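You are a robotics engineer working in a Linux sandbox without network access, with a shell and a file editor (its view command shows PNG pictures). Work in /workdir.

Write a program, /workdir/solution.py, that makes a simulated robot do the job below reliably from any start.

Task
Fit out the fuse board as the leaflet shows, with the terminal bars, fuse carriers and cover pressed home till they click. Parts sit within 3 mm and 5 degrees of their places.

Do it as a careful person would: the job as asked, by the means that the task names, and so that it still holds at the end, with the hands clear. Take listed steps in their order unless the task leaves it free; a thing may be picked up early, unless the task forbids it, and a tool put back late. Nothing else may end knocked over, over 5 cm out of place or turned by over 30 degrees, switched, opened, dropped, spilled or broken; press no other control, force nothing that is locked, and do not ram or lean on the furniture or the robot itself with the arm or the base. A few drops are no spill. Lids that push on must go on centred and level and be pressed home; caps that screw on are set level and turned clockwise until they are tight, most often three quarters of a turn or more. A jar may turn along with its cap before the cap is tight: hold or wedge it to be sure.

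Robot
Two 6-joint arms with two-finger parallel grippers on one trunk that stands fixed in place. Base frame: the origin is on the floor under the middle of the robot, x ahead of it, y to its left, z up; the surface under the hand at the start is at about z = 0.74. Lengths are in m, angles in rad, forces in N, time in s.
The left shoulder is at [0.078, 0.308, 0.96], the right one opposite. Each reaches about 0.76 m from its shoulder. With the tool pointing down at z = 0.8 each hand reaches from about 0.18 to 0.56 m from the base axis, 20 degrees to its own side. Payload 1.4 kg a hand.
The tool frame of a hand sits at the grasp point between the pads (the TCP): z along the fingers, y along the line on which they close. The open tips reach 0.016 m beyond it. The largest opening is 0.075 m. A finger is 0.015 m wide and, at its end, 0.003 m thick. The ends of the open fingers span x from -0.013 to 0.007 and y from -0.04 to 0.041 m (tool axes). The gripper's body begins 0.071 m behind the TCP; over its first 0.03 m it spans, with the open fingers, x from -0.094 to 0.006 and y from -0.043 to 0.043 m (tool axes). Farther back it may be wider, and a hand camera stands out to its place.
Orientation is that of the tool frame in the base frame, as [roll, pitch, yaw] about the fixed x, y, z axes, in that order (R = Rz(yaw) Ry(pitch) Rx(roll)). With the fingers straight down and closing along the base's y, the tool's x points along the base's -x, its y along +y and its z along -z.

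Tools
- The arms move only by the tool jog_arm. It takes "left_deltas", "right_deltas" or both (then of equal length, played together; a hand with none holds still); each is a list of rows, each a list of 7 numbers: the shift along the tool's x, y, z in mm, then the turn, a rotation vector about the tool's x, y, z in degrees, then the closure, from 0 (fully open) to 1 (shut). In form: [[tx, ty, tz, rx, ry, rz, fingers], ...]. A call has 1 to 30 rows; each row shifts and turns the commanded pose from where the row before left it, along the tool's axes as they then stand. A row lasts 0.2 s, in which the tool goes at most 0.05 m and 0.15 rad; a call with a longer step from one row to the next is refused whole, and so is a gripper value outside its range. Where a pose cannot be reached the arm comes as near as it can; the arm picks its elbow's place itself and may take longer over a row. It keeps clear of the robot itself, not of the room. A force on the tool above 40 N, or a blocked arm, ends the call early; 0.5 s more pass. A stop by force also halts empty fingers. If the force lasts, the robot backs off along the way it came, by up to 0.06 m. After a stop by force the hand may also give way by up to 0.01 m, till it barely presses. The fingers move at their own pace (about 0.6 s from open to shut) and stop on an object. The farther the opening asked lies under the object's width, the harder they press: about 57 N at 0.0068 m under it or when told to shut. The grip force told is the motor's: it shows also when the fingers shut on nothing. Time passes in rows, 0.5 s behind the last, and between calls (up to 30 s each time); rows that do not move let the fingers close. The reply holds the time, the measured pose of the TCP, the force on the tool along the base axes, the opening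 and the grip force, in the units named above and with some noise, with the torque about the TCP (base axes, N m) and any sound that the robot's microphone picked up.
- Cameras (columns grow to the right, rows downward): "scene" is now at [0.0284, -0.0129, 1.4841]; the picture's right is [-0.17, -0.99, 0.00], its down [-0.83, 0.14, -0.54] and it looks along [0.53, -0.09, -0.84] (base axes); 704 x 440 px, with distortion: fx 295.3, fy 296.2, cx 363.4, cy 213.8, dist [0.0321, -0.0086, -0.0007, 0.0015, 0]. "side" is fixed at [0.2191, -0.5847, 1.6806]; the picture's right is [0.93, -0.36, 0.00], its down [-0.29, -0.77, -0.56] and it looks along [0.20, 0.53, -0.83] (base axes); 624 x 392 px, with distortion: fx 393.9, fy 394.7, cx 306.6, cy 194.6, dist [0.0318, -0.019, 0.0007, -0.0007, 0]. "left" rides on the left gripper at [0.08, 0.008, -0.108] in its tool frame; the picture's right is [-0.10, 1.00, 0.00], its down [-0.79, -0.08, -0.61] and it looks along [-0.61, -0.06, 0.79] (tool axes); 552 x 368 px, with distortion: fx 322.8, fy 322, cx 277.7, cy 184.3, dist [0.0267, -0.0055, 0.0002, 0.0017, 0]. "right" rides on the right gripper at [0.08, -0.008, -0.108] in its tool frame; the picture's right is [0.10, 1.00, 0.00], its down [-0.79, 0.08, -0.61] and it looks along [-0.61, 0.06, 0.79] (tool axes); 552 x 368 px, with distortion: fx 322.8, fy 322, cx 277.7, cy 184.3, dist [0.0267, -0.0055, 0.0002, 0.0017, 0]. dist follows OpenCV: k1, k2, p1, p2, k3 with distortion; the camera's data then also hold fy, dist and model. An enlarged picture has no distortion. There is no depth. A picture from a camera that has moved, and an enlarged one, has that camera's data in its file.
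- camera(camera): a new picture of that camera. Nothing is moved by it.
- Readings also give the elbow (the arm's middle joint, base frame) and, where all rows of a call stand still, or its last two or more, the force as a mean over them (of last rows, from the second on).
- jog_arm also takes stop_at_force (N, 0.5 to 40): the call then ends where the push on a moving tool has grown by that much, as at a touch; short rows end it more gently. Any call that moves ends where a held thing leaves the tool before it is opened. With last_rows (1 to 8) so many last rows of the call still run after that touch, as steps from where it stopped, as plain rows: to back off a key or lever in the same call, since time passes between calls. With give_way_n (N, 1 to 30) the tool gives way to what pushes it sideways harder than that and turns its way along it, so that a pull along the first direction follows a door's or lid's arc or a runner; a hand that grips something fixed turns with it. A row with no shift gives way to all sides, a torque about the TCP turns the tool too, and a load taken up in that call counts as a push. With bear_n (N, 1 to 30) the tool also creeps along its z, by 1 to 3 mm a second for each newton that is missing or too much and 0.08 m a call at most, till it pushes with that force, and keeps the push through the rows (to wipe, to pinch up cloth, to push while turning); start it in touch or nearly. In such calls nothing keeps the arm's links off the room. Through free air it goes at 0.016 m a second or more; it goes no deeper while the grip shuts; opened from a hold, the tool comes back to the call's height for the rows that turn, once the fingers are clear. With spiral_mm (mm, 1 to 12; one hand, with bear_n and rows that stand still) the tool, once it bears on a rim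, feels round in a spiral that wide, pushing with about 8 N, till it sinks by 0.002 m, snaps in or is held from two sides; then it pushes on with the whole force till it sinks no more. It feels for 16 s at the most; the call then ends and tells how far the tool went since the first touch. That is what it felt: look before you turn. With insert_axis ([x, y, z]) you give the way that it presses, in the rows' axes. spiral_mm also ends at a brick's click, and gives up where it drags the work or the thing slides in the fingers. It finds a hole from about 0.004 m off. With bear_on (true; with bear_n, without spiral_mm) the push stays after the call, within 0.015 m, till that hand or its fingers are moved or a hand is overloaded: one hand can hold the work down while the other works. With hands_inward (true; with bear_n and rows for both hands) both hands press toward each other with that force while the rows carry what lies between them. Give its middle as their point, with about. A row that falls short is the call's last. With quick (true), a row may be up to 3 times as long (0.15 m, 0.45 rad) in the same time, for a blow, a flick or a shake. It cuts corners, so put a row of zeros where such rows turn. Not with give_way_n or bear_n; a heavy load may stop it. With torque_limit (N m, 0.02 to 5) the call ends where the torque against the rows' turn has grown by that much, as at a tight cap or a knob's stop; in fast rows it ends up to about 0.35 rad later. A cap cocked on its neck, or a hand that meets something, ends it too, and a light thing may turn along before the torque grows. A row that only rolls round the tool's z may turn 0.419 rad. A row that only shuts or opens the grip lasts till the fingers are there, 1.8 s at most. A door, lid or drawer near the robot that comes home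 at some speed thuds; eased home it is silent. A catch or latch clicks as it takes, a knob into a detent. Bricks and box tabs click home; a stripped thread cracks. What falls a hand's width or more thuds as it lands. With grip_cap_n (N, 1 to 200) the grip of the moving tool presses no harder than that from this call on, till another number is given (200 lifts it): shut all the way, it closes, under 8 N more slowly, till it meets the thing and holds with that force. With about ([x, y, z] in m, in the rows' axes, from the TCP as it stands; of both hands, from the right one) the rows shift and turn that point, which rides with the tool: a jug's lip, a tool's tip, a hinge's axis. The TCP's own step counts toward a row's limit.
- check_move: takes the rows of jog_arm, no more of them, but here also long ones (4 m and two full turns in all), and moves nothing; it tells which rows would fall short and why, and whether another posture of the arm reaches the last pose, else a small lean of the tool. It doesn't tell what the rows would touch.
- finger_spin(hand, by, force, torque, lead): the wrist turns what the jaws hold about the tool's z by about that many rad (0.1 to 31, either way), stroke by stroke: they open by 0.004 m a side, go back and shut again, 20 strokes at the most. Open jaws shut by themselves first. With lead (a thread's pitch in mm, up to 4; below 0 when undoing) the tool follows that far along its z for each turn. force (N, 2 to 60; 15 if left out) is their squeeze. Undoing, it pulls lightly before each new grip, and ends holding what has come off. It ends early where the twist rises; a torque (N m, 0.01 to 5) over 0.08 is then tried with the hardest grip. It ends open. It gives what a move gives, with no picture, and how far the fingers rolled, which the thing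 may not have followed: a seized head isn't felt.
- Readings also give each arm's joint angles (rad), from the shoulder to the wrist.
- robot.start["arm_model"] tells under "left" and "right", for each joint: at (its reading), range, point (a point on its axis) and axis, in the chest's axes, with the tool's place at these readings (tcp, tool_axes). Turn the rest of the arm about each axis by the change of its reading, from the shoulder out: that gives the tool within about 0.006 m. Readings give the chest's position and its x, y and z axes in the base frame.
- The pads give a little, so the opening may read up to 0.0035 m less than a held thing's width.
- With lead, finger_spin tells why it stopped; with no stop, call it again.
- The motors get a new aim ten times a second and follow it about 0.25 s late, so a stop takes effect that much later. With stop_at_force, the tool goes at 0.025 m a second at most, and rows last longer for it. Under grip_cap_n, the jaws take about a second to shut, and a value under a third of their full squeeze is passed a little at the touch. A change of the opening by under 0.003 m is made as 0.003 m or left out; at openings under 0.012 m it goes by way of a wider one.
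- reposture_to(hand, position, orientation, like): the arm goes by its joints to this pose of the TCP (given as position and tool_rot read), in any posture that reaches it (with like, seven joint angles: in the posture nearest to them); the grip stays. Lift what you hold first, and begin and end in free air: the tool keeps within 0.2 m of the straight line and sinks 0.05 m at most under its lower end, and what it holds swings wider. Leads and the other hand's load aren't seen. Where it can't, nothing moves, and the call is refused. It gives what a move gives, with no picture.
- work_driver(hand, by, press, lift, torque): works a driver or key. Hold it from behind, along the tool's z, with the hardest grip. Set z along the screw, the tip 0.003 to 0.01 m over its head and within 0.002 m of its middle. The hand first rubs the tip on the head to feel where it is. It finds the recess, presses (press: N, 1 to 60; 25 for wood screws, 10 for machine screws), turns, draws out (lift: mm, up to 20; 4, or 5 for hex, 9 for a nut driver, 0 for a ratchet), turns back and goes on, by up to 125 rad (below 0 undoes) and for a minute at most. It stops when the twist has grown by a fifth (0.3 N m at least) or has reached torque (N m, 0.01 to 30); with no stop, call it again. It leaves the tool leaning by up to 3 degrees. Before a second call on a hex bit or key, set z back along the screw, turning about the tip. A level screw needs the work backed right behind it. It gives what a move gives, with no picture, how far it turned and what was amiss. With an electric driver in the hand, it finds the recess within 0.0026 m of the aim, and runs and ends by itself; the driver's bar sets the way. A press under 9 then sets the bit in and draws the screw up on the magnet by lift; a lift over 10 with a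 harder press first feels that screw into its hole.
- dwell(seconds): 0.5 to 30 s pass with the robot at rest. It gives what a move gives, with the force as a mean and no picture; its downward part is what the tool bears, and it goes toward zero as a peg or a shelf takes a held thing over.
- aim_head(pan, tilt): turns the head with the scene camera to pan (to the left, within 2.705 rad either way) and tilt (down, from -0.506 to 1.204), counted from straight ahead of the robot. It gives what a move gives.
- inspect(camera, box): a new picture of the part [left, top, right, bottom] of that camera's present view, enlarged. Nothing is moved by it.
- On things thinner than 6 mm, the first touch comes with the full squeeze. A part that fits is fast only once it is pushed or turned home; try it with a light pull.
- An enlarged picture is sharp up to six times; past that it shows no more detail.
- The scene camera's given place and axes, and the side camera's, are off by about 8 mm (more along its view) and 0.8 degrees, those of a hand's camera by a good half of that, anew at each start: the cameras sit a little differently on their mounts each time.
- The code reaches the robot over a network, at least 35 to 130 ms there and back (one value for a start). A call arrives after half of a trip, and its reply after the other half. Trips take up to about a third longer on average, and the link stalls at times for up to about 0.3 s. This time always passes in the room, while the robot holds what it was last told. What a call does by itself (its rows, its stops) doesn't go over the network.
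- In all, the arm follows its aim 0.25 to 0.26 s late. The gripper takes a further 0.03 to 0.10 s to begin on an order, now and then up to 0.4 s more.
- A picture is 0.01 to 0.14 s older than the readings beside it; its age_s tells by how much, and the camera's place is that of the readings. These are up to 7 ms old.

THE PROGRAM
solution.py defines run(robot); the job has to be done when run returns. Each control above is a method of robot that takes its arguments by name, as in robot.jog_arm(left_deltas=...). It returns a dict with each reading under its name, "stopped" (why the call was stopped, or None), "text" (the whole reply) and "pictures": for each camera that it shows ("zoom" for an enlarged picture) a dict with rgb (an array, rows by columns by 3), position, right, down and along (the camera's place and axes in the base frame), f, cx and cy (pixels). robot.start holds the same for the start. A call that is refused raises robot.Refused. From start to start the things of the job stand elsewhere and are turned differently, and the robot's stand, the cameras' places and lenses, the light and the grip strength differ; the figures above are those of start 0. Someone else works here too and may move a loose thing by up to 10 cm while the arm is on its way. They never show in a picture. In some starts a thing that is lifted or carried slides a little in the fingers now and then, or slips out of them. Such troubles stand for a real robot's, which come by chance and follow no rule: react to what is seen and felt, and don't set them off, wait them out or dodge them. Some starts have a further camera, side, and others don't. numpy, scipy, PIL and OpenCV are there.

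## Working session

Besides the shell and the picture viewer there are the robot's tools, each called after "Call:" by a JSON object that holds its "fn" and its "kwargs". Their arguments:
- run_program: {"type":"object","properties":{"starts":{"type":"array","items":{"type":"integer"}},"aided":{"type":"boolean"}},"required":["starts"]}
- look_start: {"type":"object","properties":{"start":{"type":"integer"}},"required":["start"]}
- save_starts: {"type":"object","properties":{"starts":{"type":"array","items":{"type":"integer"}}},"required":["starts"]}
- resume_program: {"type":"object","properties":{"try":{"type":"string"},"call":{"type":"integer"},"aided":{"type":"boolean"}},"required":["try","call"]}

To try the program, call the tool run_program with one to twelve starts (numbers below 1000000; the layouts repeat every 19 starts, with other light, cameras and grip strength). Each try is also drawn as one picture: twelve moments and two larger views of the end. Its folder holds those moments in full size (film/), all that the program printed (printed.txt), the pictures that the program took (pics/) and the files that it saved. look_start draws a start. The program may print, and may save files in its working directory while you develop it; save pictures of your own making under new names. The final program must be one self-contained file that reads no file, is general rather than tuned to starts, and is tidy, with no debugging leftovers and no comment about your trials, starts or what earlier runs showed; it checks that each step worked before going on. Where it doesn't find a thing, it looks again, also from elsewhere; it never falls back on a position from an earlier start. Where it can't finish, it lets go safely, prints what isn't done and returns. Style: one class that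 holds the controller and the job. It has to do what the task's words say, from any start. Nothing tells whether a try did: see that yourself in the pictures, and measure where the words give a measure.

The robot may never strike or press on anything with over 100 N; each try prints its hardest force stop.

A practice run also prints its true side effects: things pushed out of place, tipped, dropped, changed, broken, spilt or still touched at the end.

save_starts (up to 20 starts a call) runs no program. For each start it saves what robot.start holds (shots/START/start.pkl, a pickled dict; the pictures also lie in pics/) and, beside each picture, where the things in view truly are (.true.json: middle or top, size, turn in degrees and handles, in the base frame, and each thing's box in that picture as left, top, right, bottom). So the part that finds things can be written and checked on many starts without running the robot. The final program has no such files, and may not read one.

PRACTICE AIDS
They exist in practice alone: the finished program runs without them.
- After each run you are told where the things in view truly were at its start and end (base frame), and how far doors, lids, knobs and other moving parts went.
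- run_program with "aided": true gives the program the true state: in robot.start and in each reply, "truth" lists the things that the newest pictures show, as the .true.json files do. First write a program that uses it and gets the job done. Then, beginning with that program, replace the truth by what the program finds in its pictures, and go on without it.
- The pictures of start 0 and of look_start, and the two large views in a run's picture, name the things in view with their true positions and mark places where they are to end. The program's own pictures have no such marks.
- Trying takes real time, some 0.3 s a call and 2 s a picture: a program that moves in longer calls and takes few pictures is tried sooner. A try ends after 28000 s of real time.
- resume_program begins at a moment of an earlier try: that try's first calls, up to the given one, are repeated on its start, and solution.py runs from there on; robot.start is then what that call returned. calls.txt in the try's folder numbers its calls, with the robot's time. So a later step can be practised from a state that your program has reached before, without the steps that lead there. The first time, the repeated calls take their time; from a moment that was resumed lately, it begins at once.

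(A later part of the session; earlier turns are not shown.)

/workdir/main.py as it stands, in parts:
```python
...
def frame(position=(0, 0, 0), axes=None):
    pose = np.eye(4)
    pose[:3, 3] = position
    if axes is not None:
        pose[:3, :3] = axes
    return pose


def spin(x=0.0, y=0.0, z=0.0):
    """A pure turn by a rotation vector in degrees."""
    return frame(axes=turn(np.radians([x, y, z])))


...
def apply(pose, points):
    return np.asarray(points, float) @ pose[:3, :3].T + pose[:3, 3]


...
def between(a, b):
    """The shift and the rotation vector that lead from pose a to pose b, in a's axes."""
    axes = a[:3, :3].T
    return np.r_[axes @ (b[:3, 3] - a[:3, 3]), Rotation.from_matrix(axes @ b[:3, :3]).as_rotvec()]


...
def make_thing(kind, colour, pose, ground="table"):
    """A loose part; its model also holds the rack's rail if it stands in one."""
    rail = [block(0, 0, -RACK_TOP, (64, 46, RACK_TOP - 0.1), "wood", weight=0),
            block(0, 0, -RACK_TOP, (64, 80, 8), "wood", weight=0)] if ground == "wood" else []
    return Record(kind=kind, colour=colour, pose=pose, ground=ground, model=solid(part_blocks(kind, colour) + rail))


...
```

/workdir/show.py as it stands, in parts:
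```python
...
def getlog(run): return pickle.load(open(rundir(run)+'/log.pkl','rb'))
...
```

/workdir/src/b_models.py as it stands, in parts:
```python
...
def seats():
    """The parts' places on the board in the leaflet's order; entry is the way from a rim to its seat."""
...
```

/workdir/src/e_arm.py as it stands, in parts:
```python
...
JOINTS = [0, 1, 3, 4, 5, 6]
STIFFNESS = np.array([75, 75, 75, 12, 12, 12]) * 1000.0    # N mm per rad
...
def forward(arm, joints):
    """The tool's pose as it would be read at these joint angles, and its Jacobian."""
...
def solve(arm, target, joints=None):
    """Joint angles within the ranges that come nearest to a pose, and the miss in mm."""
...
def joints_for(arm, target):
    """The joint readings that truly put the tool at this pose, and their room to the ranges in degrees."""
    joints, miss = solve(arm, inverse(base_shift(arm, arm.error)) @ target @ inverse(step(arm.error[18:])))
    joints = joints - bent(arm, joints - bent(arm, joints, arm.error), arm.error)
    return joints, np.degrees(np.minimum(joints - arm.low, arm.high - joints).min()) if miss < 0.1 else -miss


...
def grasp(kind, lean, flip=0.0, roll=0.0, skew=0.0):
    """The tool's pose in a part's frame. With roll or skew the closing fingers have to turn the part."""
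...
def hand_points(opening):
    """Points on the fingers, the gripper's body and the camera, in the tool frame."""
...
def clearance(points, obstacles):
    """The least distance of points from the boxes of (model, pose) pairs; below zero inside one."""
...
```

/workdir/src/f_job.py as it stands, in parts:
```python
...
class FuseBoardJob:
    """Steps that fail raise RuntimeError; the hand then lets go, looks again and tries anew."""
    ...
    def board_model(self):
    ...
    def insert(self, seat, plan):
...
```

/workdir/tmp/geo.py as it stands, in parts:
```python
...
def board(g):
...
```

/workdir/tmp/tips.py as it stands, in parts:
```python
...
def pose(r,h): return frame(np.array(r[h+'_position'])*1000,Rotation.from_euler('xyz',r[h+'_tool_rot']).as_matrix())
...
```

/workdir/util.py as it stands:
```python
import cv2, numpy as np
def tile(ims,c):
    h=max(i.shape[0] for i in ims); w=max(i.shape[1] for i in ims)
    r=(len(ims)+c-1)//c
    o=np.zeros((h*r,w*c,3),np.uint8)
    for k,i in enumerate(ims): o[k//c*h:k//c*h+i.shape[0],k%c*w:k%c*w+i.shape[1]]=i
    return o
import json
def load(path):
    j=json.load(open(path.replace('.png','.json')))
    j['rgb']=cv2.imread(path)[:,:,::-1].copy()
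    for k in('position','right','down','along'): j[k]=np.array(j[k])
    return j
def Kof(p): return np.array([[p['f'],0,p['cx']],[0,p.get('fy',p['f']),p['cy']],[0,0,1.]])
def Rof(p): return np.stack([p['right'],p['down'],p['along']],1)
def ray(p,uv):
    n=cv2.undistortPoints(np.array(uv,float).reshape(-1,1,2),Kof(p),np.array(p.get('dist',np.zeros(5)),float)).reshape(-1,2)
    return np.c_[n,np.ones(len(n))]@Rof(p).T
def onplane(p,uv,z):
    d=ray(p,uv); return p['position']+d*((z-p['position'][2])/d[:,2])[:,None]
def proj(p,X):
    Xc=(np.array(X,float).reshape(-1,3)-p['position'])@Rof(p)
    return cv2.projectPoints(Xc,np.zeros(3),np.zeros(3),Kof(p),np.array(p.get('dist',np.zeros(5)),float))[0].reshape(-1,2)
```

```bash
cd /workdir; cat > n.sh <<'E'
#!/bin/bash
# n.sh RUN [from-call] : notes without tracebacks
grep -v "^ *File\|^    \+[^ 0-9]\|^Trace" runs/$1*/notes.txt | awk -v f=${2:-0} '$1+0>=f || $1+0==0'
E
chmod +x n.sh; ./n.sh 021 | cut -c1-130
```

```text
  31    71 checkpoint
  31    71 == relay [629.1 -409.8] right 35 24.00 93.49 [405.0 -120.0] 0.00
  35    92 loose 0.64 0.90 [3.0 6.6 1.3 0.5 0.5 0.6]
  36    94   settle [-0.3 1.4 -2.7]
  37    94 loose 0.70 0.79 [-0.5 0.7 -1.2 -0.0 0.0 -0.3]
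  38    97   settle [-0.3 1.0 -1.4]
  39    98 gripped [-0.3 1.0 -1.4] 8.80
  41   100 held 0.84 0.95 [0.4 -0.7 -1.1 0.9 -0.4 0.6]
  45   111   settle [-0.6 -1.2 -0.2]
  49   118 == terminal bar 1 left 30 24.00 44.00
  55   136 loose 0.78 0.90 [-0.3 -0.8 0.7 -0.0 -0.1 -0.1]
  56   138   settle [1.0 -0.3 0.6]
  57   138 loose 0.76 0.90 [-0.4 -0.2 0.2 -0.0 -0.1 -0.0]
  58   141   settle [1.8 -1.1 2.6]
  59   143   settle [0.7 -0.4 0.8]
  60   144 gripped [0.7 -0.4 0.8] 9.20
  62   146 held 0.75 1.00 [0.1 -2.1 1.1 -1.9 0.0 -0.0]
  65   154   settle [-1.6 1.7 -2.9]
  66   154 held 0.80 0.84 [0.0 -0.0 0.1 -0.1 -0.0 -0.0]
  66   154 board 0.88 0.82 [-0.4 -0.0 0.8 0.2 -0.0 -0.2] [0.1 0.1 0.2 0.1 0.1 0.1]
  67   156   settle [-0.5 1.0 -7.0]
  68   158   settle [-0.3 0.7 -5.7]
  69   160   settle [-2.8 1.2 -2.7]
  70   161   settle [0.0 1.2 1.4]
  71   163   settle [-1.8 -0.2 -3.2]
  72   163 held 0.81 0.82 [0.2 -0.8 -0.6 1.7 0.1 0.1]
  72   163 board 0.85 0.83 [1.0 0.2 0.1 -0.0 -0.1 -0.3] [0.1 0.1 0.2 0.1 0.1 0.1]
  72   163 off [1.3 -1.6 7.8 1.2 -0.9 0.4]
  73   166   settle [0.2 0.5 2.1]
  74   169 down [0.3 0.6 4.8] False [-0.9 0.4 -0.9]
  75   171 press 4 [6.4 -2.3 3.9] [-0.3 1.1 -0.5] [0.6 0.4 -0.5] False
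  76   173 press 8 [-1.2 1.3 6.5] [-1.3 1.3 -2.8] [0.5 0.3 -0.4] False
  77   174 press 12 [6.4 -2.1 11.4] [-1.3 1.7 -3.7] [0.7 0.5 -0.5] False
  78   176 press 16 [-7.1 2.3 13.5] [-3.0 2.0 -5.5] [1.3 0.6 -0.8] False
  79   178 press 20 [-4.8 1.8 18.6] [-3.4 2.4 -6.9] [1.3 0.6 -0.9] False
  85   186 board 0.86 0.78 [0.5 -0.0 -0.0 0.1 -0.0 -0.1] [0.2 0.2 0.3 0.1 0.1 0.1]
  85   186 seated 0.70 0.70 [0.9 0.1 1.5 0.4 2.5 0.0]
  87   190   settle [1.0 -0.1 2.4]
  89   195 press 4 [0.9 -0.8 0.7] [4.0 0.7 -1.2] [-0.1 0.4 0.2] False
  90   196 press 8 [0.7 -1.3 2.2] [6.1 2.4 -12.5] [-0.5 1.2 0.5] False
  91   198 press 12 [-0.5 -0.6 6.3] [6.9 4.4 -17.6] [-0.6 1.3 0.7] False
  92   200 press 16 [3.2 -0.6 10.5] [6.8 5.0 -20.2] [-0.7 1.6 0.5] False
  93   202 press 20 [-0.6 0.0 14.3] [6.4 5.1 -21.4] [-0.7 1.6 0.6] False
  94   204 TEXT stopped in row 6 (left hand): the arm was blocked (hand on something outside); the commanded pose is now the measu
  98   211 checkpoint
  98   211 == relay [663.1 -198.3] right 35 34.00 129.98 [360.0 -120.0] 45.00
 104   240 loose 0.71 0.97 [-1.5 -3.8 -1.1 -0.5 0.1 -0.1]
 105   242   settle [-1.0 1.9 -0.8]
 106   244   settle [0.5 1.8 2.2]
 107   244 loose 0.72 0.83 [0.6 -0.5 -0.1 -0.1 0.1 -0.0]
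 108   247   settle [-0.3 2.2 0.1]
 109   249   settle [-0.0 1.8 0.9]
 110   251   settle [1.1 2.4 2.0]
 111   253   settle [0.2 1.4 0.9]
 112   254 gripped [0.2 1.4 0.9] 8.80
 114   256 held 0.78 0.95 [0.3 1.0 -0.4 -3.4 -0.2 0.2]
 119   270   settle [-1.6 2.1 -1.3]
 123   278 == terminal bar 2 right -30 24.00 44.08
 125   284 loose 0.67 0.96 [-1.8 1.0 1.7 0.1 0.1 0.3]
 126   286   settle [-0.2 -0.5 0.4]
 127   286 loose 0.61 1.00 [0.0 1.3 0.2 -0.0 -0.0 -0.5]
 128   290   settle [-0.9 1.1 0.5]
 129   291   settle [-0.1 0.7 0.5]
 130   293 gripped [-0.1 0.7 0.5] 9.20
 132   295 held 0.82 1.00 [-0.1 -1.4 0.0 0.3 -0.0 0.1]
 138   315   settle [-1.4 0.2 -3.7]
 139   315 held 0.74 0.58 [-0.1 -0.8 0.4 0.1 -0.0 -0.0]
 139   315 board 0.87 0.85 [-0.8 -0.6 0.5 0.9 0.2 0.0] [0.3 0.2 0.3 0.2 0.2 0.1]
 140   318   settle [-1.8 0.4 -2.8]
 141   319   settle [-1.8 0.4 -2.6]
 142   321   settle [-1.2 0.3 -1.0]
 143   323   settle [-1.1 0.2 -3.8]
 144   325   settle [-0.8 0.3 -3.0]
 145   325 held 0.76 0.47 [-0.0 0.0 0.0 -0.1 -0.0 -0.0]
 145   325 board 0.82 0.77 [-1.4 0.7 0.2 0.3 0.0 0.0] [0.4 0.2 0.2 0.1 0.2 0.1]
 145   325 off [-0.1 0.9 8.2 0.4 -1.0 0.2]
 146   328 down [-0.3 2.4 3.9] False [12.0 2.8 -1.2]
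 147   330 press 4 [-8.6 -1.6 3.0] [-0.3 0.3 -0.2] [0.5 -0.1 0.3] False
 148   332 TEXT heard: snap
 148   332 press 8 [-4.8 -1.0 6.8] [-0.6 -0.3 -2.6] [0.3 -0.4 0.5] True
 154   339 board 0.80 0.85 [-0.1 1.2 -0.1 0.2 -0.0 0.2] [0.2 0.2 0.3 0.2 0.1 0.1]
 154   339 seated 0.81 0.70 [0.3 0.6 0.6 -0.6 0.8 0.1]
 155   341 checkpoint
 155   341 == green shield of way 1 left 10 36.00 10.00
 161   356 loose 0.80 0.68 [0.1 0.5 -1.6 0.0 0.0 -0.5]
 162   359   settle [2.1 -1.1 2.0]
 163   360   settle [1.8 -0.8 1.6]
 164   360 loose 0.82 0.82 [0.1 0.0 -0.2 -0.0 0.0 0.3]
 165   364   settle [2.4 -1.3 2.4]
 166   365   settle [0.6 -0.3 0.6]
 167   367 gripped [0.6 -0.3 0.6] 21.10
 169   369 held 0.85 1.00 [0.3 -2.0 0.2 -0.6 -0.0 0.3]
 172   375   settle [0.7 -0.6 2.1]
 173   375 held 0.86 0.98 [-0.0 -0.3 0.1 -0.5 0.0 -0.1]
 173   375 board 0.89 0.71 [-0.6 0.3 -0.1 -0.0 -0.2 -0.1] [0.1 0.2 0.3 0.1 0.2 0.1]
 174   378   settle [0.8 -0.7 1.0]
 175   379   settle [0.3 -1.2 0.5]
 176   381   settle [0.2 -0.8 0.1]
 177   381 held 0.85 0.95 [-0.0 -0.5 0.7 -0.1 0.1 -0.1]
 177   381 board 0.89 0.71 [-0.0 0.3 0.4 0.0 -0.1 -0.0] [0.1 0.1 0.3 0.1 0.1 0.0]
 177   381 off [0.5 -0.1 12.4 -0.2 0.1 -0.2]
 178   385 down [2.1 -0.8 5.7] False [-5.1 1.1 0.6]
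 179   387   settle [-1.2 1.0 -3.1]
 180   387 held 0.86 0.98 [-0.0 0.2 -0.3 0.3 -0.0 0.1]
 180   387 board 0.87 0.73 [0.3 -0.6 0.2 -0.1 -0.1 -0.1] [0.1 0.1 0.3 0.1 0.1 0.0]
 181   390   settle [1.1 -1.2 3.2]
 182   392   settle [2.1 0.1 2.6]
 183   393   settle [0.7 -0.2 1.5]
 184   393 held 0.86 0.86 [-0.0 -0.2 0.3 -0.2 0.1 -0.1]
 184   393 board 0.87 0.72 [-0.0 -0.3 -0.3 0.0 -0.0 0.0] [0.1 0.1 0.3 0.1 0.1 0.0]
 184   393 off [0.5 0.5 14.1 -0.0 0.1 -0.2]
 185   398 down [0.3 -0.2 3.5] False [0.6 0.8 0.2]
 186   399 press 4 [1.2 -0.2 3.8] [-0.2 0.4 -0.0] [0.1 0.1 0.2] False
 192   406 board 0.88 0.73 [-0.1 -0.0 0.3 0.1 -0.1 0.0] [0.1 0.1 0.3 0.1 0.1 0.1]
 192   406 seated 0.87 1.00 [-0.2 0.4 0.1 0.0 0.1 -0.4]
 193   407 checkpoint
 193   407 == red shield of way 2 left 10 36.00 13.76
 196   411 loose 0.87 0.81 [1.7 -0.5 -2.0 -0.0 -0.0 -0.1]
 197   414   settle [2.6 -2.1 4.0]
 198   416   settle [1.0 -2.3 2.5]
 199   417   settle [1.5 -1.0 2.4]
 200   417 loose 0.88 0.96 [0.0 -0.1 -0.0 -0.1 -0.0 0.1]
 201   420   settle [1.4 -1.1 3.6]
 202   422   settle [1.5 -1.3 1.4]
 203   424   settle [0.6 -0.9 0.2]
 204   425 gripped [0.6 -0.9 0.2] 21.10
 206   427 held 0.85 1.00 [0.2 -1.5 0.4 -0.6 0.2 0.1]
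 210   435   settle [0.4 -0.8 0.6]
 211   435 held 0.90 0.80 [-0.1 -0.5 0.3 -0.5 0.0 -0.0]
 211   435 board 0.89 0.74 [-0.2 0.6 0.0 0.0 -0.1 -0.1] [0.1 0.2 0.2 0.1 0.1 0.0]
 212   437   settle [1.6 -1.6 3.4]
 213   439   settle [0.3 -0.7 -0.9]
 214   439 held 0.91 0.89 [-0.0 -0.3 0.4 -0.2 0.1 -0.0]
 214   439 board 0.88 0.73 [-0.2 0.5 -0.0 -0.0 0.0 -0.0] [0.1 0.1 0.2 0.1 0.1 0.0]
 214   439 off [0.2 0.2 11.5 -0.3 -0.0 -0.1]
 215   443 down [0.8 0.8 1.2] False [-10.9 3.6 -0.7]
 216   445 press 4 [-0.2 0.9 3.2] [0.4 -0.0 0.8] [0.0 0.1 -0.0] False
 222   452 board 0.87 0.74 [0.1 -0.3 0.3 -0.0 -0.1 0.0] [0.1 0.2 0.3 0.1 0.1 0.0]
 222   452 seated 0.90 1.00 [-0.3 0.2 -0.1 -0.0 0.0 -0.1]
 223   454 checkpoint
 223   454 == green carrier of way 1 right 48 33.50 29.00
 228   468 loose 0.68 0.69 [-1.3 -0.3 -0.5 0.0 0.1 0.4]
 229   470   settle [0.3 0.6 -1.0]
 230   470 loose 0.61 0.85 [-0.6 0.1 -1.8 0.1 0.0 0.7]
 231   474   settle [1.3 0.8 -0.3]
 232   476   settle [0.7 1.3 -1.2]
 233   478   settle [1.1 1.3 -1.0]
 234   480   settle [0.7 0.5 -1.0]
 235   481 gripped [0.7 0.5 -1.0] 19.00
 237   483 held 0.59 0.75 [-0.2 -0.1 1.4 -1.2 -0.0 -0.1]
 241   495   settle [-1.2 -0.8 0.0]
 242   495 held 0.64 0.94 [0.1 0.0 -0.1 0.1 0.1 0.0]
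 242   495 board 0.79 0.68 [-0.1 -0.4 -0.1 -0.3 0.0 0.0] [0.1 0.1 0.3 0.1 0.1 0.1]
 243   497   settle [0.1 -1.0 2.4]
 244   497 held 0.65 1.00 [0.1 -0.2 0.1 -0.0 -0.0 0.0]
 244   497 board 0.76 0.60 [0.5 0.4 -0.7 -0.3 0.1 -0.1] [0.1 0.1 0.3 0.1 0.1 0.1]
 244   497 off [0.5 -1.0 23.5 -0.2 0.2 0.3]
 245   503 down [0.6 0.6 11.7] False [3.2 4.9 2.2]
 246   505   settle [-1.9 -0.8 -1.8]
 247   505 held 0.67 1.00 [0.0 -0.4 0.1 -0.0 0.0 0.0]
 247   505 board 0.79 0.63 [-0.2 -0.1 0.3 -0.0 0.0 -0.0] [0.1 0.1 0.3 0.1 0.1 0.1]
 248   508   settle [-0.7 0.1 1.6]
 249   508 held 0.62 1.00 [0.1 -0.5 0.1 -0.0 0.1 0.0]
 249   508 board 0.78 0.60 [0.2 0.4 -0.2 -0.1 0.1 -0.1] [0.1 0.1 0.3 0.1 0.1 0.1]
 249   508 off [-0.6 -1.6 22.7 -0.2 0.2 0.3]
 250   510   settle [-1.0 0.4 1.3]
 251   512   settle [-1.3 -0.8 -3.7]
 252   514   settle [-0.7 0.1 -0.4]
 253   518 down [0.4 0.2 11.4] False [-2.6 -3.4 2.8]
 254   520 press 4 [-5.7 -7.2 5.5] [0.4 -0.4 8.5] [0.1 -0.4 0.1] False
 255   522 press 8 [-6.9 -7.6 7.0] [-0.2 -0.3 1.8] [0.2 -0.1 0.0] False
 256   524 press 12 [-0.3 0.8 13.9] [-1.3 0.4 -0.3] [0.4 -0.2 -0.2] False
 257   527 TEXT stopped in row 7 (right hand): the arm was blocked; the commanded pose is now the measured one
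 264   536 board 0.76 0.60 [1.2 1.7 -1.2 -0.2 -0.0 -0.2] [0.1 0.1 0.3 0.1 0.1 0.1]
 264   536 seated 0.79 0.92 [-0.6 -0.2 0.0 -0.4 -0.8 0.2]
 266   540   settle [1.0 -1.7 -1.8]
 267   542   settle [1.1 -1.8 -1.7]
 268   544   settle [0.4 -1.1 0.6]
 270   548 press 4 [-2.9 -1.4 4.3] [0.8 -0.3 0.9] [-0.2 -0.2 0.4] False
 271   550 press 8 [2.6 4.9 9.5] [0.4 0.2 -0.2] [-0.2 0.2 -0.1] False
 272   552 press 12 [-3.3 -1.8 12.1] [-0.3 0.0 -2.8] [0.1 0.0 -0.3] False
 273   555 TEXT stopped in row 7 (right hand): the arm was blocked (hand on something outside); the commanded pose is now the meas
 278   563 checkpoint
 278   563 == red carrier of way 2 right 44 33.50 28.04
 281   570 loose 0.64 0.74 [-0.3 1.6 -6.0 0.4 -0.1 -1.2]
 282   572   settle [-2.7 1.2 -0.4]
 283   574   settle [-2.8 0.2 -0.4]
 284   576   settle [-2.8 0.7 -0.5]
 285   578   settle [-1.4 0.2 -1.2]
 286   578 loose 0.51 0.65 [0.4 -1.2 0.9 0.0 -0.0 0.5]
 287   581   settle [0.7 0.2 0.7]
 288   583 gripped [0.7 0.2 0.7] 19.00
 290   585 held 0.52 0.42 [-0.1 -0.1 2.4 -1.3 -0.0 -0.0]
 294   597   settle [-1.7 -1.0 0.3]
 295   597 held 0.64 0.95 [-0.0 0.2 1.9 -1.5 0.0 -0.0]
 295   597 board 0.69 0.70 [-0.9 -1.1 0.6 0.1 0.0 -0.0] [0.1 0.2 0.3 0.1 0.1 0.1]
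 296   600   settle [-1.1 -0.4 -2.1]
 297   601   settle [-2.2 -0.7 -4.1]
 298   603   settle [-2.1 -0.6 -3.5]
 299   605   settle [-0.8 -0.0 -0.0]
 300   605 held 0.57 0.65 [0.1 -0.1 0.0 -0.0 0.0 0.0]
 300   605 board 0.75 0.63 [-0.3 -0.3 0.2 0.1 0.1 -0.0] [0.1 0.2 0.3 0.1 0.1 0.1]
 300   605 off [0.5 -0.8 21.0 -0.7 -0.3 0.0]
 301   610 down [1.1 0.1 10.8] False [3.4 4.4 3.2]
 302   612 press 4 [-2.5 -2.9 4.8] [-0.0 0.2 7.5] [0.0 -0.1 0.2] False
 303   615 press 8 [2.9 3.9 8.6] [-1.8 1.7 2.4] [0.0 0.2 0.1] False
 304   617 press 12 [-6.3 -6.7 12.5] [-1.1 -0.3 -0.9] [0.4 0.6 0.0] False
 305   619 press 16 [-6.3 -5.3 16.4] [-4.1 0.3 -5.3] [0.4 0.9 -0.3] False
 306   621 TEXT stopped in row 7 (right hand): the arm was blocked (hand on something outside); the commanded pose is now the meas
 313   630 board 0.66 0.56 [0.1 -0.1 0.2 0.1 -0.0 -0.0] [0.1 0.2 0.5 0.2 0.1 0.1]
 313   630 seated 0.72 0.77 [-0.7 -0.3 -2.2 -2.6 -0.3 -0.2]
 315   635   settle [0.5 0.4 -0.5]
 317   639 press 4 [1.4 2.1 3.8] [-0.4 -1.1 -1.2] [0.2 -0.1 0.1] False
 318   641 press 8 [-1.3 -1.7 7.0] [-1.0 -0.4 -2.8] [0.1 -0.1 0.2] False
 319   643 press 12 [-5.6 -6.4 12.2] [0.1 -1.4 -5.3] [0.5 0.1 -0.1] False
 320   646 TEXT heard: snap / stopped in row 7 (right hand): the arm was blocked (hand on something outside); the commanded pose i
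 324   653 checkpoint
```

```bash
cd /workdir; cat > tmp/blk.py <<'E'
import sys; sys.path.insert(0,'/workdir')
from show import *
np.set_printoptions(precision=1,suppress=True,linewidth=200)
def go(run,cp,name,lo,hi):
    L=getlog(run); S=pickle.loads(L.states[cp]); arm=[a for a in S['arms'] if a.name==name][0]; aim=arm.aim
    for n,call,k,r in L.calls:
        if n<=cp or name+'_deltas' not in k: continue
        rows=k[name+'_deltas']; aims=[]
        for row in rows: aim=aim@frame(row[:3])@spin(*row[3:6]); aims.append(aim)
        read=frame(np.array(r[name+'_position'])*1000,Rotation.from_euler('xyz',r[name+'_tool_rot']).as_matrix())
        if r['stopped']:
            m=int(r['stopped'].split()[3]); a=aims[m-1]; read=last
        else: a=aim
        q=solve(arm,read,np.array(r[name+'_joint angles'])[JOINTS])[0]; qc=solve(arm,a,q)[0]; t=between(read,a)
        if lo<=n<=hi: print(run,n,'rows',len(rows),'STOP %d'%m if r['stopped'] else '','dist %.0f ang %.1f'%(np.linalg.norm(t[:3]),np.degrees(np.linalg.norm(t[3:]))),np.degrees(qc-q),r[name+'_ft_force'])
        last=read
        if r['stopped']: aim=read
go('016',31,'left',79,81); go('021',31,'left',92,94); go('021',223,'right',255,257); go('021',278,'right',304,306)
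E
python3 tmp/blk.py; python3 show.py 021 80,85,149,154,244,258,264,307,313 3
```

```text
016 79 rows 7  dist 124 ang 19.2 [0.1 8.1 4.5 5.9 3.8 0.5] [-0.5, 0.1, 20.8]
016 80 rows 6  dist 145 ang 22.6 [0.  9.6 5.4 6.9 4.5 0.6] [-1.4, 0.9, 22.5]
016 81 rows 6 STOP 6 dist 169 ang 26.4 [ 0.  11.2  6.5  7.9  5.3  0.6] [-1.7, 1.4, 2.9]
021 92 rows 6  dist 83 ang 15.3 [0.3 4.5 2.5 7.7 1.  1.2] [3.2, -0.6, 10.5]
021 93 rows 6  dist 107 ang 19.1 [0.3 6.4 2.7 9.4 1.7 1.4] [-0.6, 0.0, 14.3]
021 94 rows 6 STOP 6 dist 131 ang 22.9 [ 0.3  8.   3.8 10.3  2.3  1.5] [-0.4, 1.2, 2.0]
021 255 rows 7  dist 70 ang 10.4 [-0.1  3.9  1.9  4.2 -2.7 -0.1] [-6.9, -7.6, 7.0]
021 256 rows 7  dist 102 ang 15.6 [-0.3  5.5  3.   6.4 -4.3  0. ] [-0.3, 0.8, 13.9]
021 257 rows 7 STOP 7 dist 136 ang 20.8 [-0.3  7.3  4.2  8.5 -5.6  0.1] [3.3, 2.0, 1.9]
021 304 rows 7  dist 96 ang 14.8 [-0.1  5.   3.4  5.6 -3.5 -0.5] [-6.3, -6.7, 12.5]
021 305 rows 7  dist 124 ang 19.5 [-0.4  6.5  4.2  7.9 -4.7 -0.6] [-6.3, -5.3, 16.4]
021 306 rows 7 STOP 7 dist 156 ang 24.6 [-0.4  8.3  5.4  9.9 -5.8 -0.5] [1.5, 3.1, 1.2]Traceback (most recent call last):
  File "/workdir/show.py", line 22, in <module>
    im=cv2.resize(cv2.imread(picfile(run,c)),None,fx=zoom,fy=zoom,interpolation=cv2.INTER_CUBIC)
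                             ~~~~~~~^^^^^^^
  File "/workdir/show.py", line 10, in picfile
    return files[calls.index(call)-len(calls)]
                 ~~~~~~~~~~~^^^^^^
ValueError: 80 is not in list
```

View /workdir/tmp/a.png

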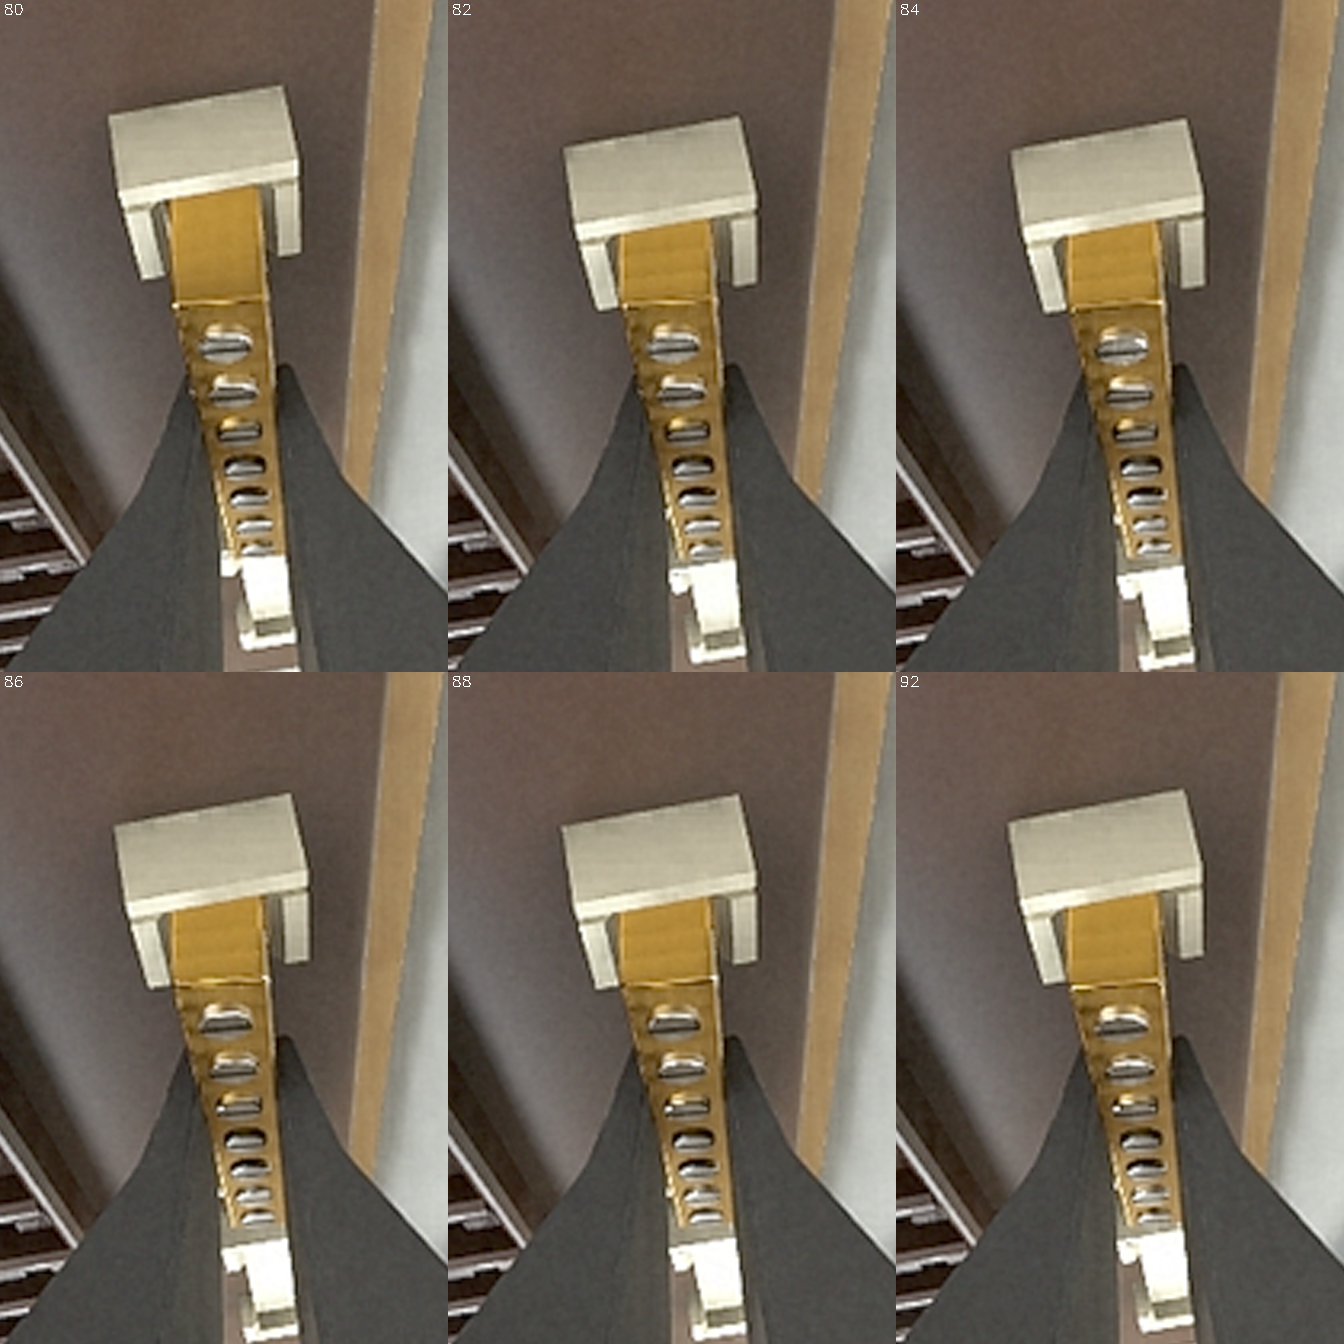

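```bash
cd /workdir
grep inspect runs/021_start0/calls.txt | awk '{printf $1" "}'; python3 show.py 021 81,85,150,154,244,258,264,307,313 3
```

```text
3 7 10 11 12 13 14 16 18 20 25 27 29 35 37 41 55 57 62 66 72 81 85 104 107 114 125 127 132 139 145 150 154 161 164 169 173 177 180 184 188 192 196 200 206 211 214 218 222 228 230 237 242 244 247 249 258 264 281 286 290 295 300 307 313 
```

View /workdir/tmp/a.png

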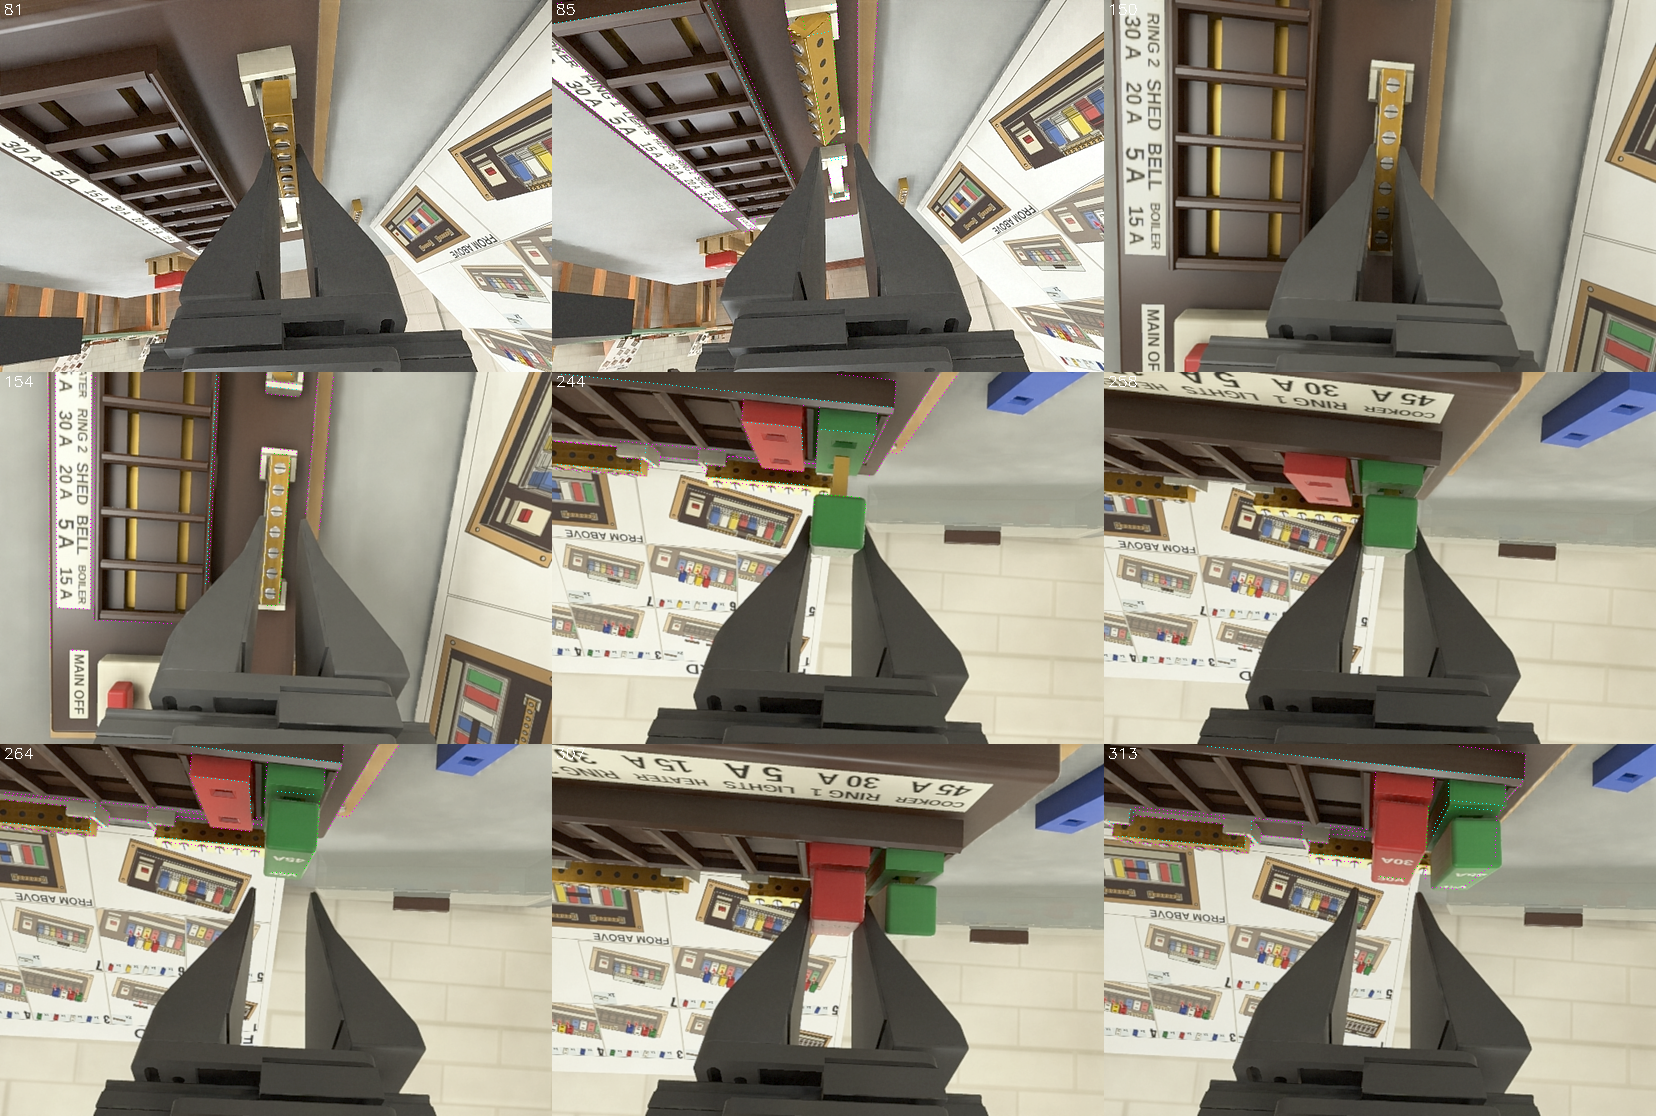

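```bash
cd /workdir; cat > tmp/st.py <<'E'
import sys; sys.path.insert(0,'/workdir')
from show import *
np.set_printoptions(precision=1,suppress=True,linewidth=200)
def state(run,cp):
    j=FuseBoardJob.__new__(FuseBoardJob); vars(j).update(pickle.loads(getlog(run).states[cp]))
    j.loose=[make_thing(t.kind,t.colour,t.pose,t.ground) for t in j.loose]
    old=j.seats; j.seats=seats()
    for a,b in zip(old,j.seats): b.filled=a.filled
    return j
E
cat > tmp/t.py <<'E'
from st import *
j=state('021',155)
for n in (0,1,18):
  seat=j.seats[n]; seat.filled=False
  for arm in j.arms:
    for flip in (0,180):
      for lean in (-45,-40,-35,-30,-20,-10,0,10,20,25,30,35,40,45):
        out=[]
        for roll in (-4,-2,0,2,4):
            tool=j.board@seat.pose@spin(z=flip)@spin(y=roll)@grasp(seat.kind,lean)
            q,room=joints_for(arm,tool); out.append(room)
        if max(out)>8:
            pts=apply(tool,hand_points(12)); 
            tool=j.board@seat.pose@spin(z=flip)@grasp(seat.kind,lean); q=joints_for(arm,tool)[0]
            lever=apply(j.board@seat.pose,(0,0,7))-tool[:3,3]
            give=np.degrees(forward(arm,q)[1].T@np.r_[0,0,-1,np.cross(lever,(0,0,-1))]/STIFFNESS)
            print(seat.name,arm.name,flip,lean,np.array(out),'gap %.1f'%clearance(pts,[(j.board_model(),j.board)]),np.degrees(q).round(),'Fmax %.0f'%(8.5/abs(give).max()))
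print(np.degrees(j.arms[0].low),np.degrees(j.arms[0].high))
E
python3 tmp/t.py
```

```text
terminal bar 1 left 0 -45 [19.3 19.3 19.3 12.6 -6.6] gap -1.1 [ 6. 79. 36. 59. 45. 99.] Fmax 12
terminal bar 1 left 0 -40 [ 18.6  18.6  18.6   8.7 -11.9] gap 0.2 [ 7. 79. 34. 61. 51. 99.] Fmax 12
terminal bar 1 left 0 -35 [ 17.8  17.8  17.7  -1.7 -18.9] gap 1.9 [  8.  79.  32.  64.  56. 100.] Fmax 13
terminal bar 1 left 0 -30 [ 16.9  16.9  13.5  -9.3 -27.6] gap 4.1 [  9.  79.  28.  68.  61. 101.] Fmax 14
terminal bar 1 left 0 -20 [ 14.8  14.8  -9.6 -30.4 -50. ] gap 4.1 [ 12.  85.  14.  78.  71. 103.] Fmax 18
terminal bar 1 left 0 -10 [ 12.3 -14.1 -36.4 -57.5 -77.6] gap 4.1 [ 15.  85.  14.  82.  81. 106.] Fmax 21
terminal bar 1 left 180 30 [-71.9 -51.3 -29.7  -6.8  17.5] gap 4.1 [ 18.  83.  14.  75.  63. -69.] Fmax 21
terminal bar 1 left 180 35 [-55.1 -34.6 -12.8  13.5  24.8] gap 4.1 [ 16.  82.  14.  73.  58. -70.] Fmax 21
terminal bar 1 left 180 40 [-39.3 -19.    6.7  21.6  29.9] gap 4.1 [ 14.  79.  21.  68.  53. -71.] Fmax 20
terminal bar 1 left 180 45 [-24.7  -4.9  17.5  26.9  33.8] gap 4.1 [ 13.  74.  31.  61.  48. -71.] Fmax 20
terminal bar 2 right 0 40 [ 10.  -16.  -37.1 -56.7 -75.4] gap 4.1 [ 20.  85.  13.  68.  53. -67.] Fmax 20
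terminal bar 2 right 0 45 [ 21.3   8.5 -16.4 -36.1 -54.6] gap 4.1 [ 19.  85.  13.  66.  48. -68.] Fmax 20
terminal bar 2 right 180 -45 [-5.5 13.1 13.7 13.8 13.8] gap -1.1 [ 12.  80.  36.  52.  46. 104.] Fmax 12
terminal bar 2 right 180 -40 [-17.4  -0.6  13.9  13.9  13.9] gap 0.2 [ 13.  80.  31.  57.  51. 104.] Fmax 13
terminal bar 2 right 180 -35 [-30.8 -13.2   9.2  13.8  13.8] gap 1.9 [ 14.  83.  23.  64.  56. 104.] Fmax 14
terminal bar 2 right 180 -30 [-45.7 -27.6  -8.1  13.4  13.4] gap 4.1 [ 16.  87.  13.  71.  61. 105.] Fmax 15
cover left 0 20 [35.5 32.5 28.2 22.6 15.2] gap 36.9 [ 31.  62.  42.  59. 101.  31.] Fmax 21
cover left 0 25 [45.7 43.2 40.5 37.6 34.4] gap 36.9 [ 32.  55.  56.  48. 104.  31.] Fmax 21
cover left 0 30 [55.  52.7 50.3 47.8 45.2] gap 36.9 [ 33.  50.  67.  38. 107.  30.] Fmax 21
cover left 0 35 [63.9 61.7 59.4 57.2 54.8] gap 36.9 [ 34.  46.  75.  29. 110.  30.] Fmax 20
cover left 0 40 [68.9 67.1 65.3 63.5 61.8] gap 36.9 [ 35.  43.  83.  20. 113.  29.] Fmax 17
cover left 0 45 [65.9 64.1 62.4 60.6 58.9] gap 36.9 [ 36.  41.  90.  11. 116.  28.] Fmax 15
cover right 0 25 [-31.  -13.1   9.   19.7  26.5] gap 36.9 [ 38.  72.  23.  64. 105.  31.] Fmax 20
cover right 0 30 [17.7 25.2 30.9 35.8 40. ] gap 36.9 [ 39.  61.  45.  49. 108.  31.] Fmax 20
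cover right 0 35 [34.6 39.  43.  46.7 50.1] gap 36.9 [ 40.  56.  57.  38. 111.  31.] Fmax 20
cover right 0 40 [45.8 49.2 52.4 55.5 58.4] gap 36.9 [ 41.  52.  66.  29. 115.  30.] Fmax 18
cover right 0 45 [54.7 57.6 60.1 61.7 63.3] gap 36.9 [ 42.  49.  74.  19. 118.  29.] Fmax 16
[-148.  -88.   14.  -88.    2. -118.] [173. 118. 175.  88. 178. 118.]
```

```bash
cd /workdir; cat > tmp/trace.py <<'E'
from st import *
run,cp,name,lo,hi=sys.argv[1],int(sys.argv[2]),sys.argv[3],int(sys.argv[4]),int(sys.argv[5])
L=getlog(run); S=pickle.loads(L.states[cp]); arm=[a for a in S['arms'] if a.name==name][0]; aim=arm.aim; first=None
for n,call,k,r in L.calls:
    if n<=cp or name+'_deltas' not in k: continue
    for row in k[name+'_deltas']: aim=aim@frame(row[:3])@spin(*row[3:6])
    read=frame(np.array(r[name+'_position'])*1000,Rotation.from_euler('xyz',r[name+'_tool_rot']).as_matrix())
    if lo<=n<=hi:
        first=read if first is None else first
        print(n,len(k[name+'_deltas']),'aim',(aim-first)[:3,3],'read',(read-first)[:3,3],np.degrees(between(first,read)[3:]),'F',r[name+'_ft_force'],r[name+'_opening'],'STOP' if r['stopped'] else '')
    if r['stopped']: aim=read
E
python3 tmp/trace.py 021 31 left 74 84; echo; python3 tmp/trace.py 021 98 right 146 153; echo;  python3 tmp/trace.py 021 155 left 185 191; echo; python3 tmp/trace.py 021 193 left 215 221; echo; python3 tmp/trace.py 021 223 right 253 265
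```

```text
74 14 aim [ 1.8 -2.   0.4] read [0. 0. 0.] [0. 0. 0.] F [-0.9, 0.4, -0.9] 0.0092 
75 6 aim [-10.5   4.1 -21.6] read [-0.6  0.5 -5.3] [ 0.1  0.1 -0.2] F [6.4, -2.3, 3.9] 0.0092 
76 6 aim [-23.8  10.5 -42.6] read [-1.6  0.7 -7.6] [0.  0.1 0. ] F [-1.2, 1.3, 6.5] 0.0092 
77 6 aim [-37.8  17.1 -62.6] read [-1.6  1.1 -8.5] [ 0.2  0.3 -0.2] F [6.4, -2.1, 11.4] 0.0092 
78 6 aim [-52.5  24.  -81.5] read [ -3.3   1.5 -10.3] [ 0.7  0.4 -0.4] F [-7.1, 2.3, 13.5] 0.0092 
79 6 aim [-68.   31.1 -99.3] read [ -3.7   1.9 -11.7] [ 0.8  0.4 -0.5] F [-4.8, 1.8, 18.6] 0.0092 
80 14 aim [ 1.7 -2.   0.4] read [2.  0.3 0.6] [-0.4 -0.1  0. ] F [-4.7, 1.8, -1.2] 0.0092 
82 3 aim [ 4.  -1.1  5.7] read [2.6 0.5 2.3] [ 0.   0.3 -0.6] F [-4.0, 1.0, -0.4] 0.0092 
83 3 aim [ 4.  -1.1  5.7] read [1.8 0.2 2.2] [ 0.3  0.2 -0.4] F [2.5, 0.0, 0.0] 0.0153 
84 9 aim [ 3.7 -1.3 30.8] read [ 2.2 -0.1 30.9] [ 0.1  0.1 -0.6] F [-1.2, 0.6, 0.7] 0.015 

146 13 aim [ 2.5 -3.   0.7] read [0. 0. 0.] [0. 0. 0.] F [12.0, 2.8, -1.2] 0.0092 
147 6 aim [ -7.6 -11.1 -26.3] read [ 0.  -2.1 -4.1] [ 0.2 -0.3  0.6] F [-8.6, -1.6, 3.0] 0.0092 
148 6 aim [-19.1 -19.7 -52.1] read [-0.3 -2.7 -6.5] [ 0.1 -0.6  0.8] F [-4.8, -1.0, 6.8] 0.0092 
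149 9 aim [ 2.6 -3.   0.6] read [ 1.1 -1.5 -3.1] [ 0.3 -0.1  0.9] F [-2.7, -0.1, -1.5] 0.0092 
151 3 aim [ 3.4 -2.1  1.4] read [ 1.3 -1.3 -2.7] [0.8 0.  1.2] F [7.9, 2.1, 0.2] 0.0095 
152 3 aim [ 3.4 -2.1  1.4] read [ 0.3 -1.5 -2.7] [ 0.9 -0.1  1.3] F [3.2, 1.6, -0.7] 0.0153 
153 8 aim [ 2.5 -2.1 25.3] read [ 1.4 -0.8 27.5] [0.6 0.  0.8] F [-1.6, 0.4, -0.4] 0.0153 

185 14 aim [-1.6  0.9 -5.4] read [0. 0. 0.] [0. 0. 0.] F [0.6, 0.8, 0.2] 0.0211 
186 5 aim [ -9.3   3.9 -20.8] read [-0.5  0.6 -3.5] [-0.   0.2 -0.1] F [1.2, -0.2, 3.8] 0.0211 
187 7 aim [-1.5  1.  -5.3] read [ 0.2 -0.1 -2.3] [-0.1  0.  -0.2] F [-2.6, 1.4, -0.1] 0.0211 
189 3 aim [-1.1  0.6 -4.1] read [ 0.  -0.4 -2.7] [-0.1  0.  -0. ] F [0.8, -1.1, 0.6] 0.0211 
190 3 aim [-1.1  0.6 -4.1] read [ 0.2 -0.6 -1.5] [-0.1  0.  -0. ] F [-3.0, 1.9, 0.1] 0.0252 
191 8 aim [-1.1  0.1 18.1] read [-0.3 -0.7 16.4] [-0.2  0.3  0. ] F [-0.8, 0.7, -1.0] 0.0252 

215 14 aim [-1.1 -0.6 -1.7] read [0. 0. 0.] [0. 0. 0.] F [-10.9, 3.6, -0.7] 0.0211 
216 5 aim [ -8.6   2.8 -17.7] read [-0.4 -0.8 -0.4] [-0.1  0.1  0.1] F [-0.2, 0.9, 3.2] 0.0211 
217 7 aim [-1.  -0.5 -1.7] read [-0.6 -1.1  0.9] [-0.2  0.1  0.2] F [-2.8, 1.3, -0.6] 0.0211 
219 3 aim [-0.9 -0.9  0.4] read [ 1.2 -2.5  5.3] [-0.2 -0.2  0.3] F [5.9, -2.4, -0.7] 0.0211 
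220 3 aim [-0.9 -0.9  0.4] read [ 1.6 -1.6  5.2] [-0.1 -0.2  0.2] F [-0.2, -0.2, 0.4] 0.0252 
221 9 aim [ 1.4 -1.4 26.2] read [ 2.7 -2.2 27.7] [-0.  -0.2  0.2] F [-3.0, 1.1, -0.7] 0.0252 

253 20 aim [  0.3   0.2 -10.2] read [0. 0. 0.] [0. 0. 0.] F [-2.6, -3.4, 2.8] 0.019 
254 7 aim [-12.8 -10.3 -41.3] read [ 0.  -0.6 -2.9] [ 0.3  0.1 -0.1] F [-5.7, -7.2, 5.5] 0.019 
255 7 aim [-27.1 -22.2 -70.8] read [-0.6 -0.4 -9.6] [ 0.3  0.5 -0.2] F [-6.9, -7.6, 7.0] 0.019 
256 7 aim [-42.6 -35.4 -98.5] read [ -1.7   0.3 -11.7] [ 0.5  0.4 -0.5] F [-0.3, 0.8, 13.9] 0.019 
257 7 aim [ -59.2  -49.9 -124.5] read [ 0.3 -0.1 -8.1] [ 0.9 -0.5 -0.2] F [3.3, 2.0, 1.9] 0.019 STOP
259 3 aim [ 1.   0.2 -6.8] read [ 0.4 -0.4 -8.1] [ 0.5 -0.6 -0. ] F [-0.7, 0.1, 1.1] 0.019 
260 3 aim [ 1.   0.2 -6.8] read [-1.2 -1.2 -9. ] [ 0.7  0.3 -0.4] F [-2.8, -3.0, -0.7] 0.0241 
261 10 aim [-0.6 -1.2 21.3] read [-4.  -2.2 11.4] [ 0.5  1.6 -1.4] F [-1.2, -1.8, -0.4] 0.0241 
262 12 aim [-0.6 -1.2 21.3] read [-4.9 -0.3 15. ] [ 0.4  1.6 -1.3] F [-6.9, -8.6, -0.8] 0.0241 
263 4 aim [ 2.8 -2.5 26.4] read [-0.6 -1.9 18.8] [ 0.5  0.5 -0.3] F [3.5, 4.6, -0.7] 0.0241 
265 3 aim [ 2.8 -2.5 26.4] read [-0.8 -1.8 19.2] [ 0.4  0.4 -0.4] F [-2.1, -2.9, 1.0] 0.0 
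```

```bash
cd /workdir; python3 show.py 021 228,230,237,281,286,290 3 150,0,430,220 2
```

```text
(no output)
```

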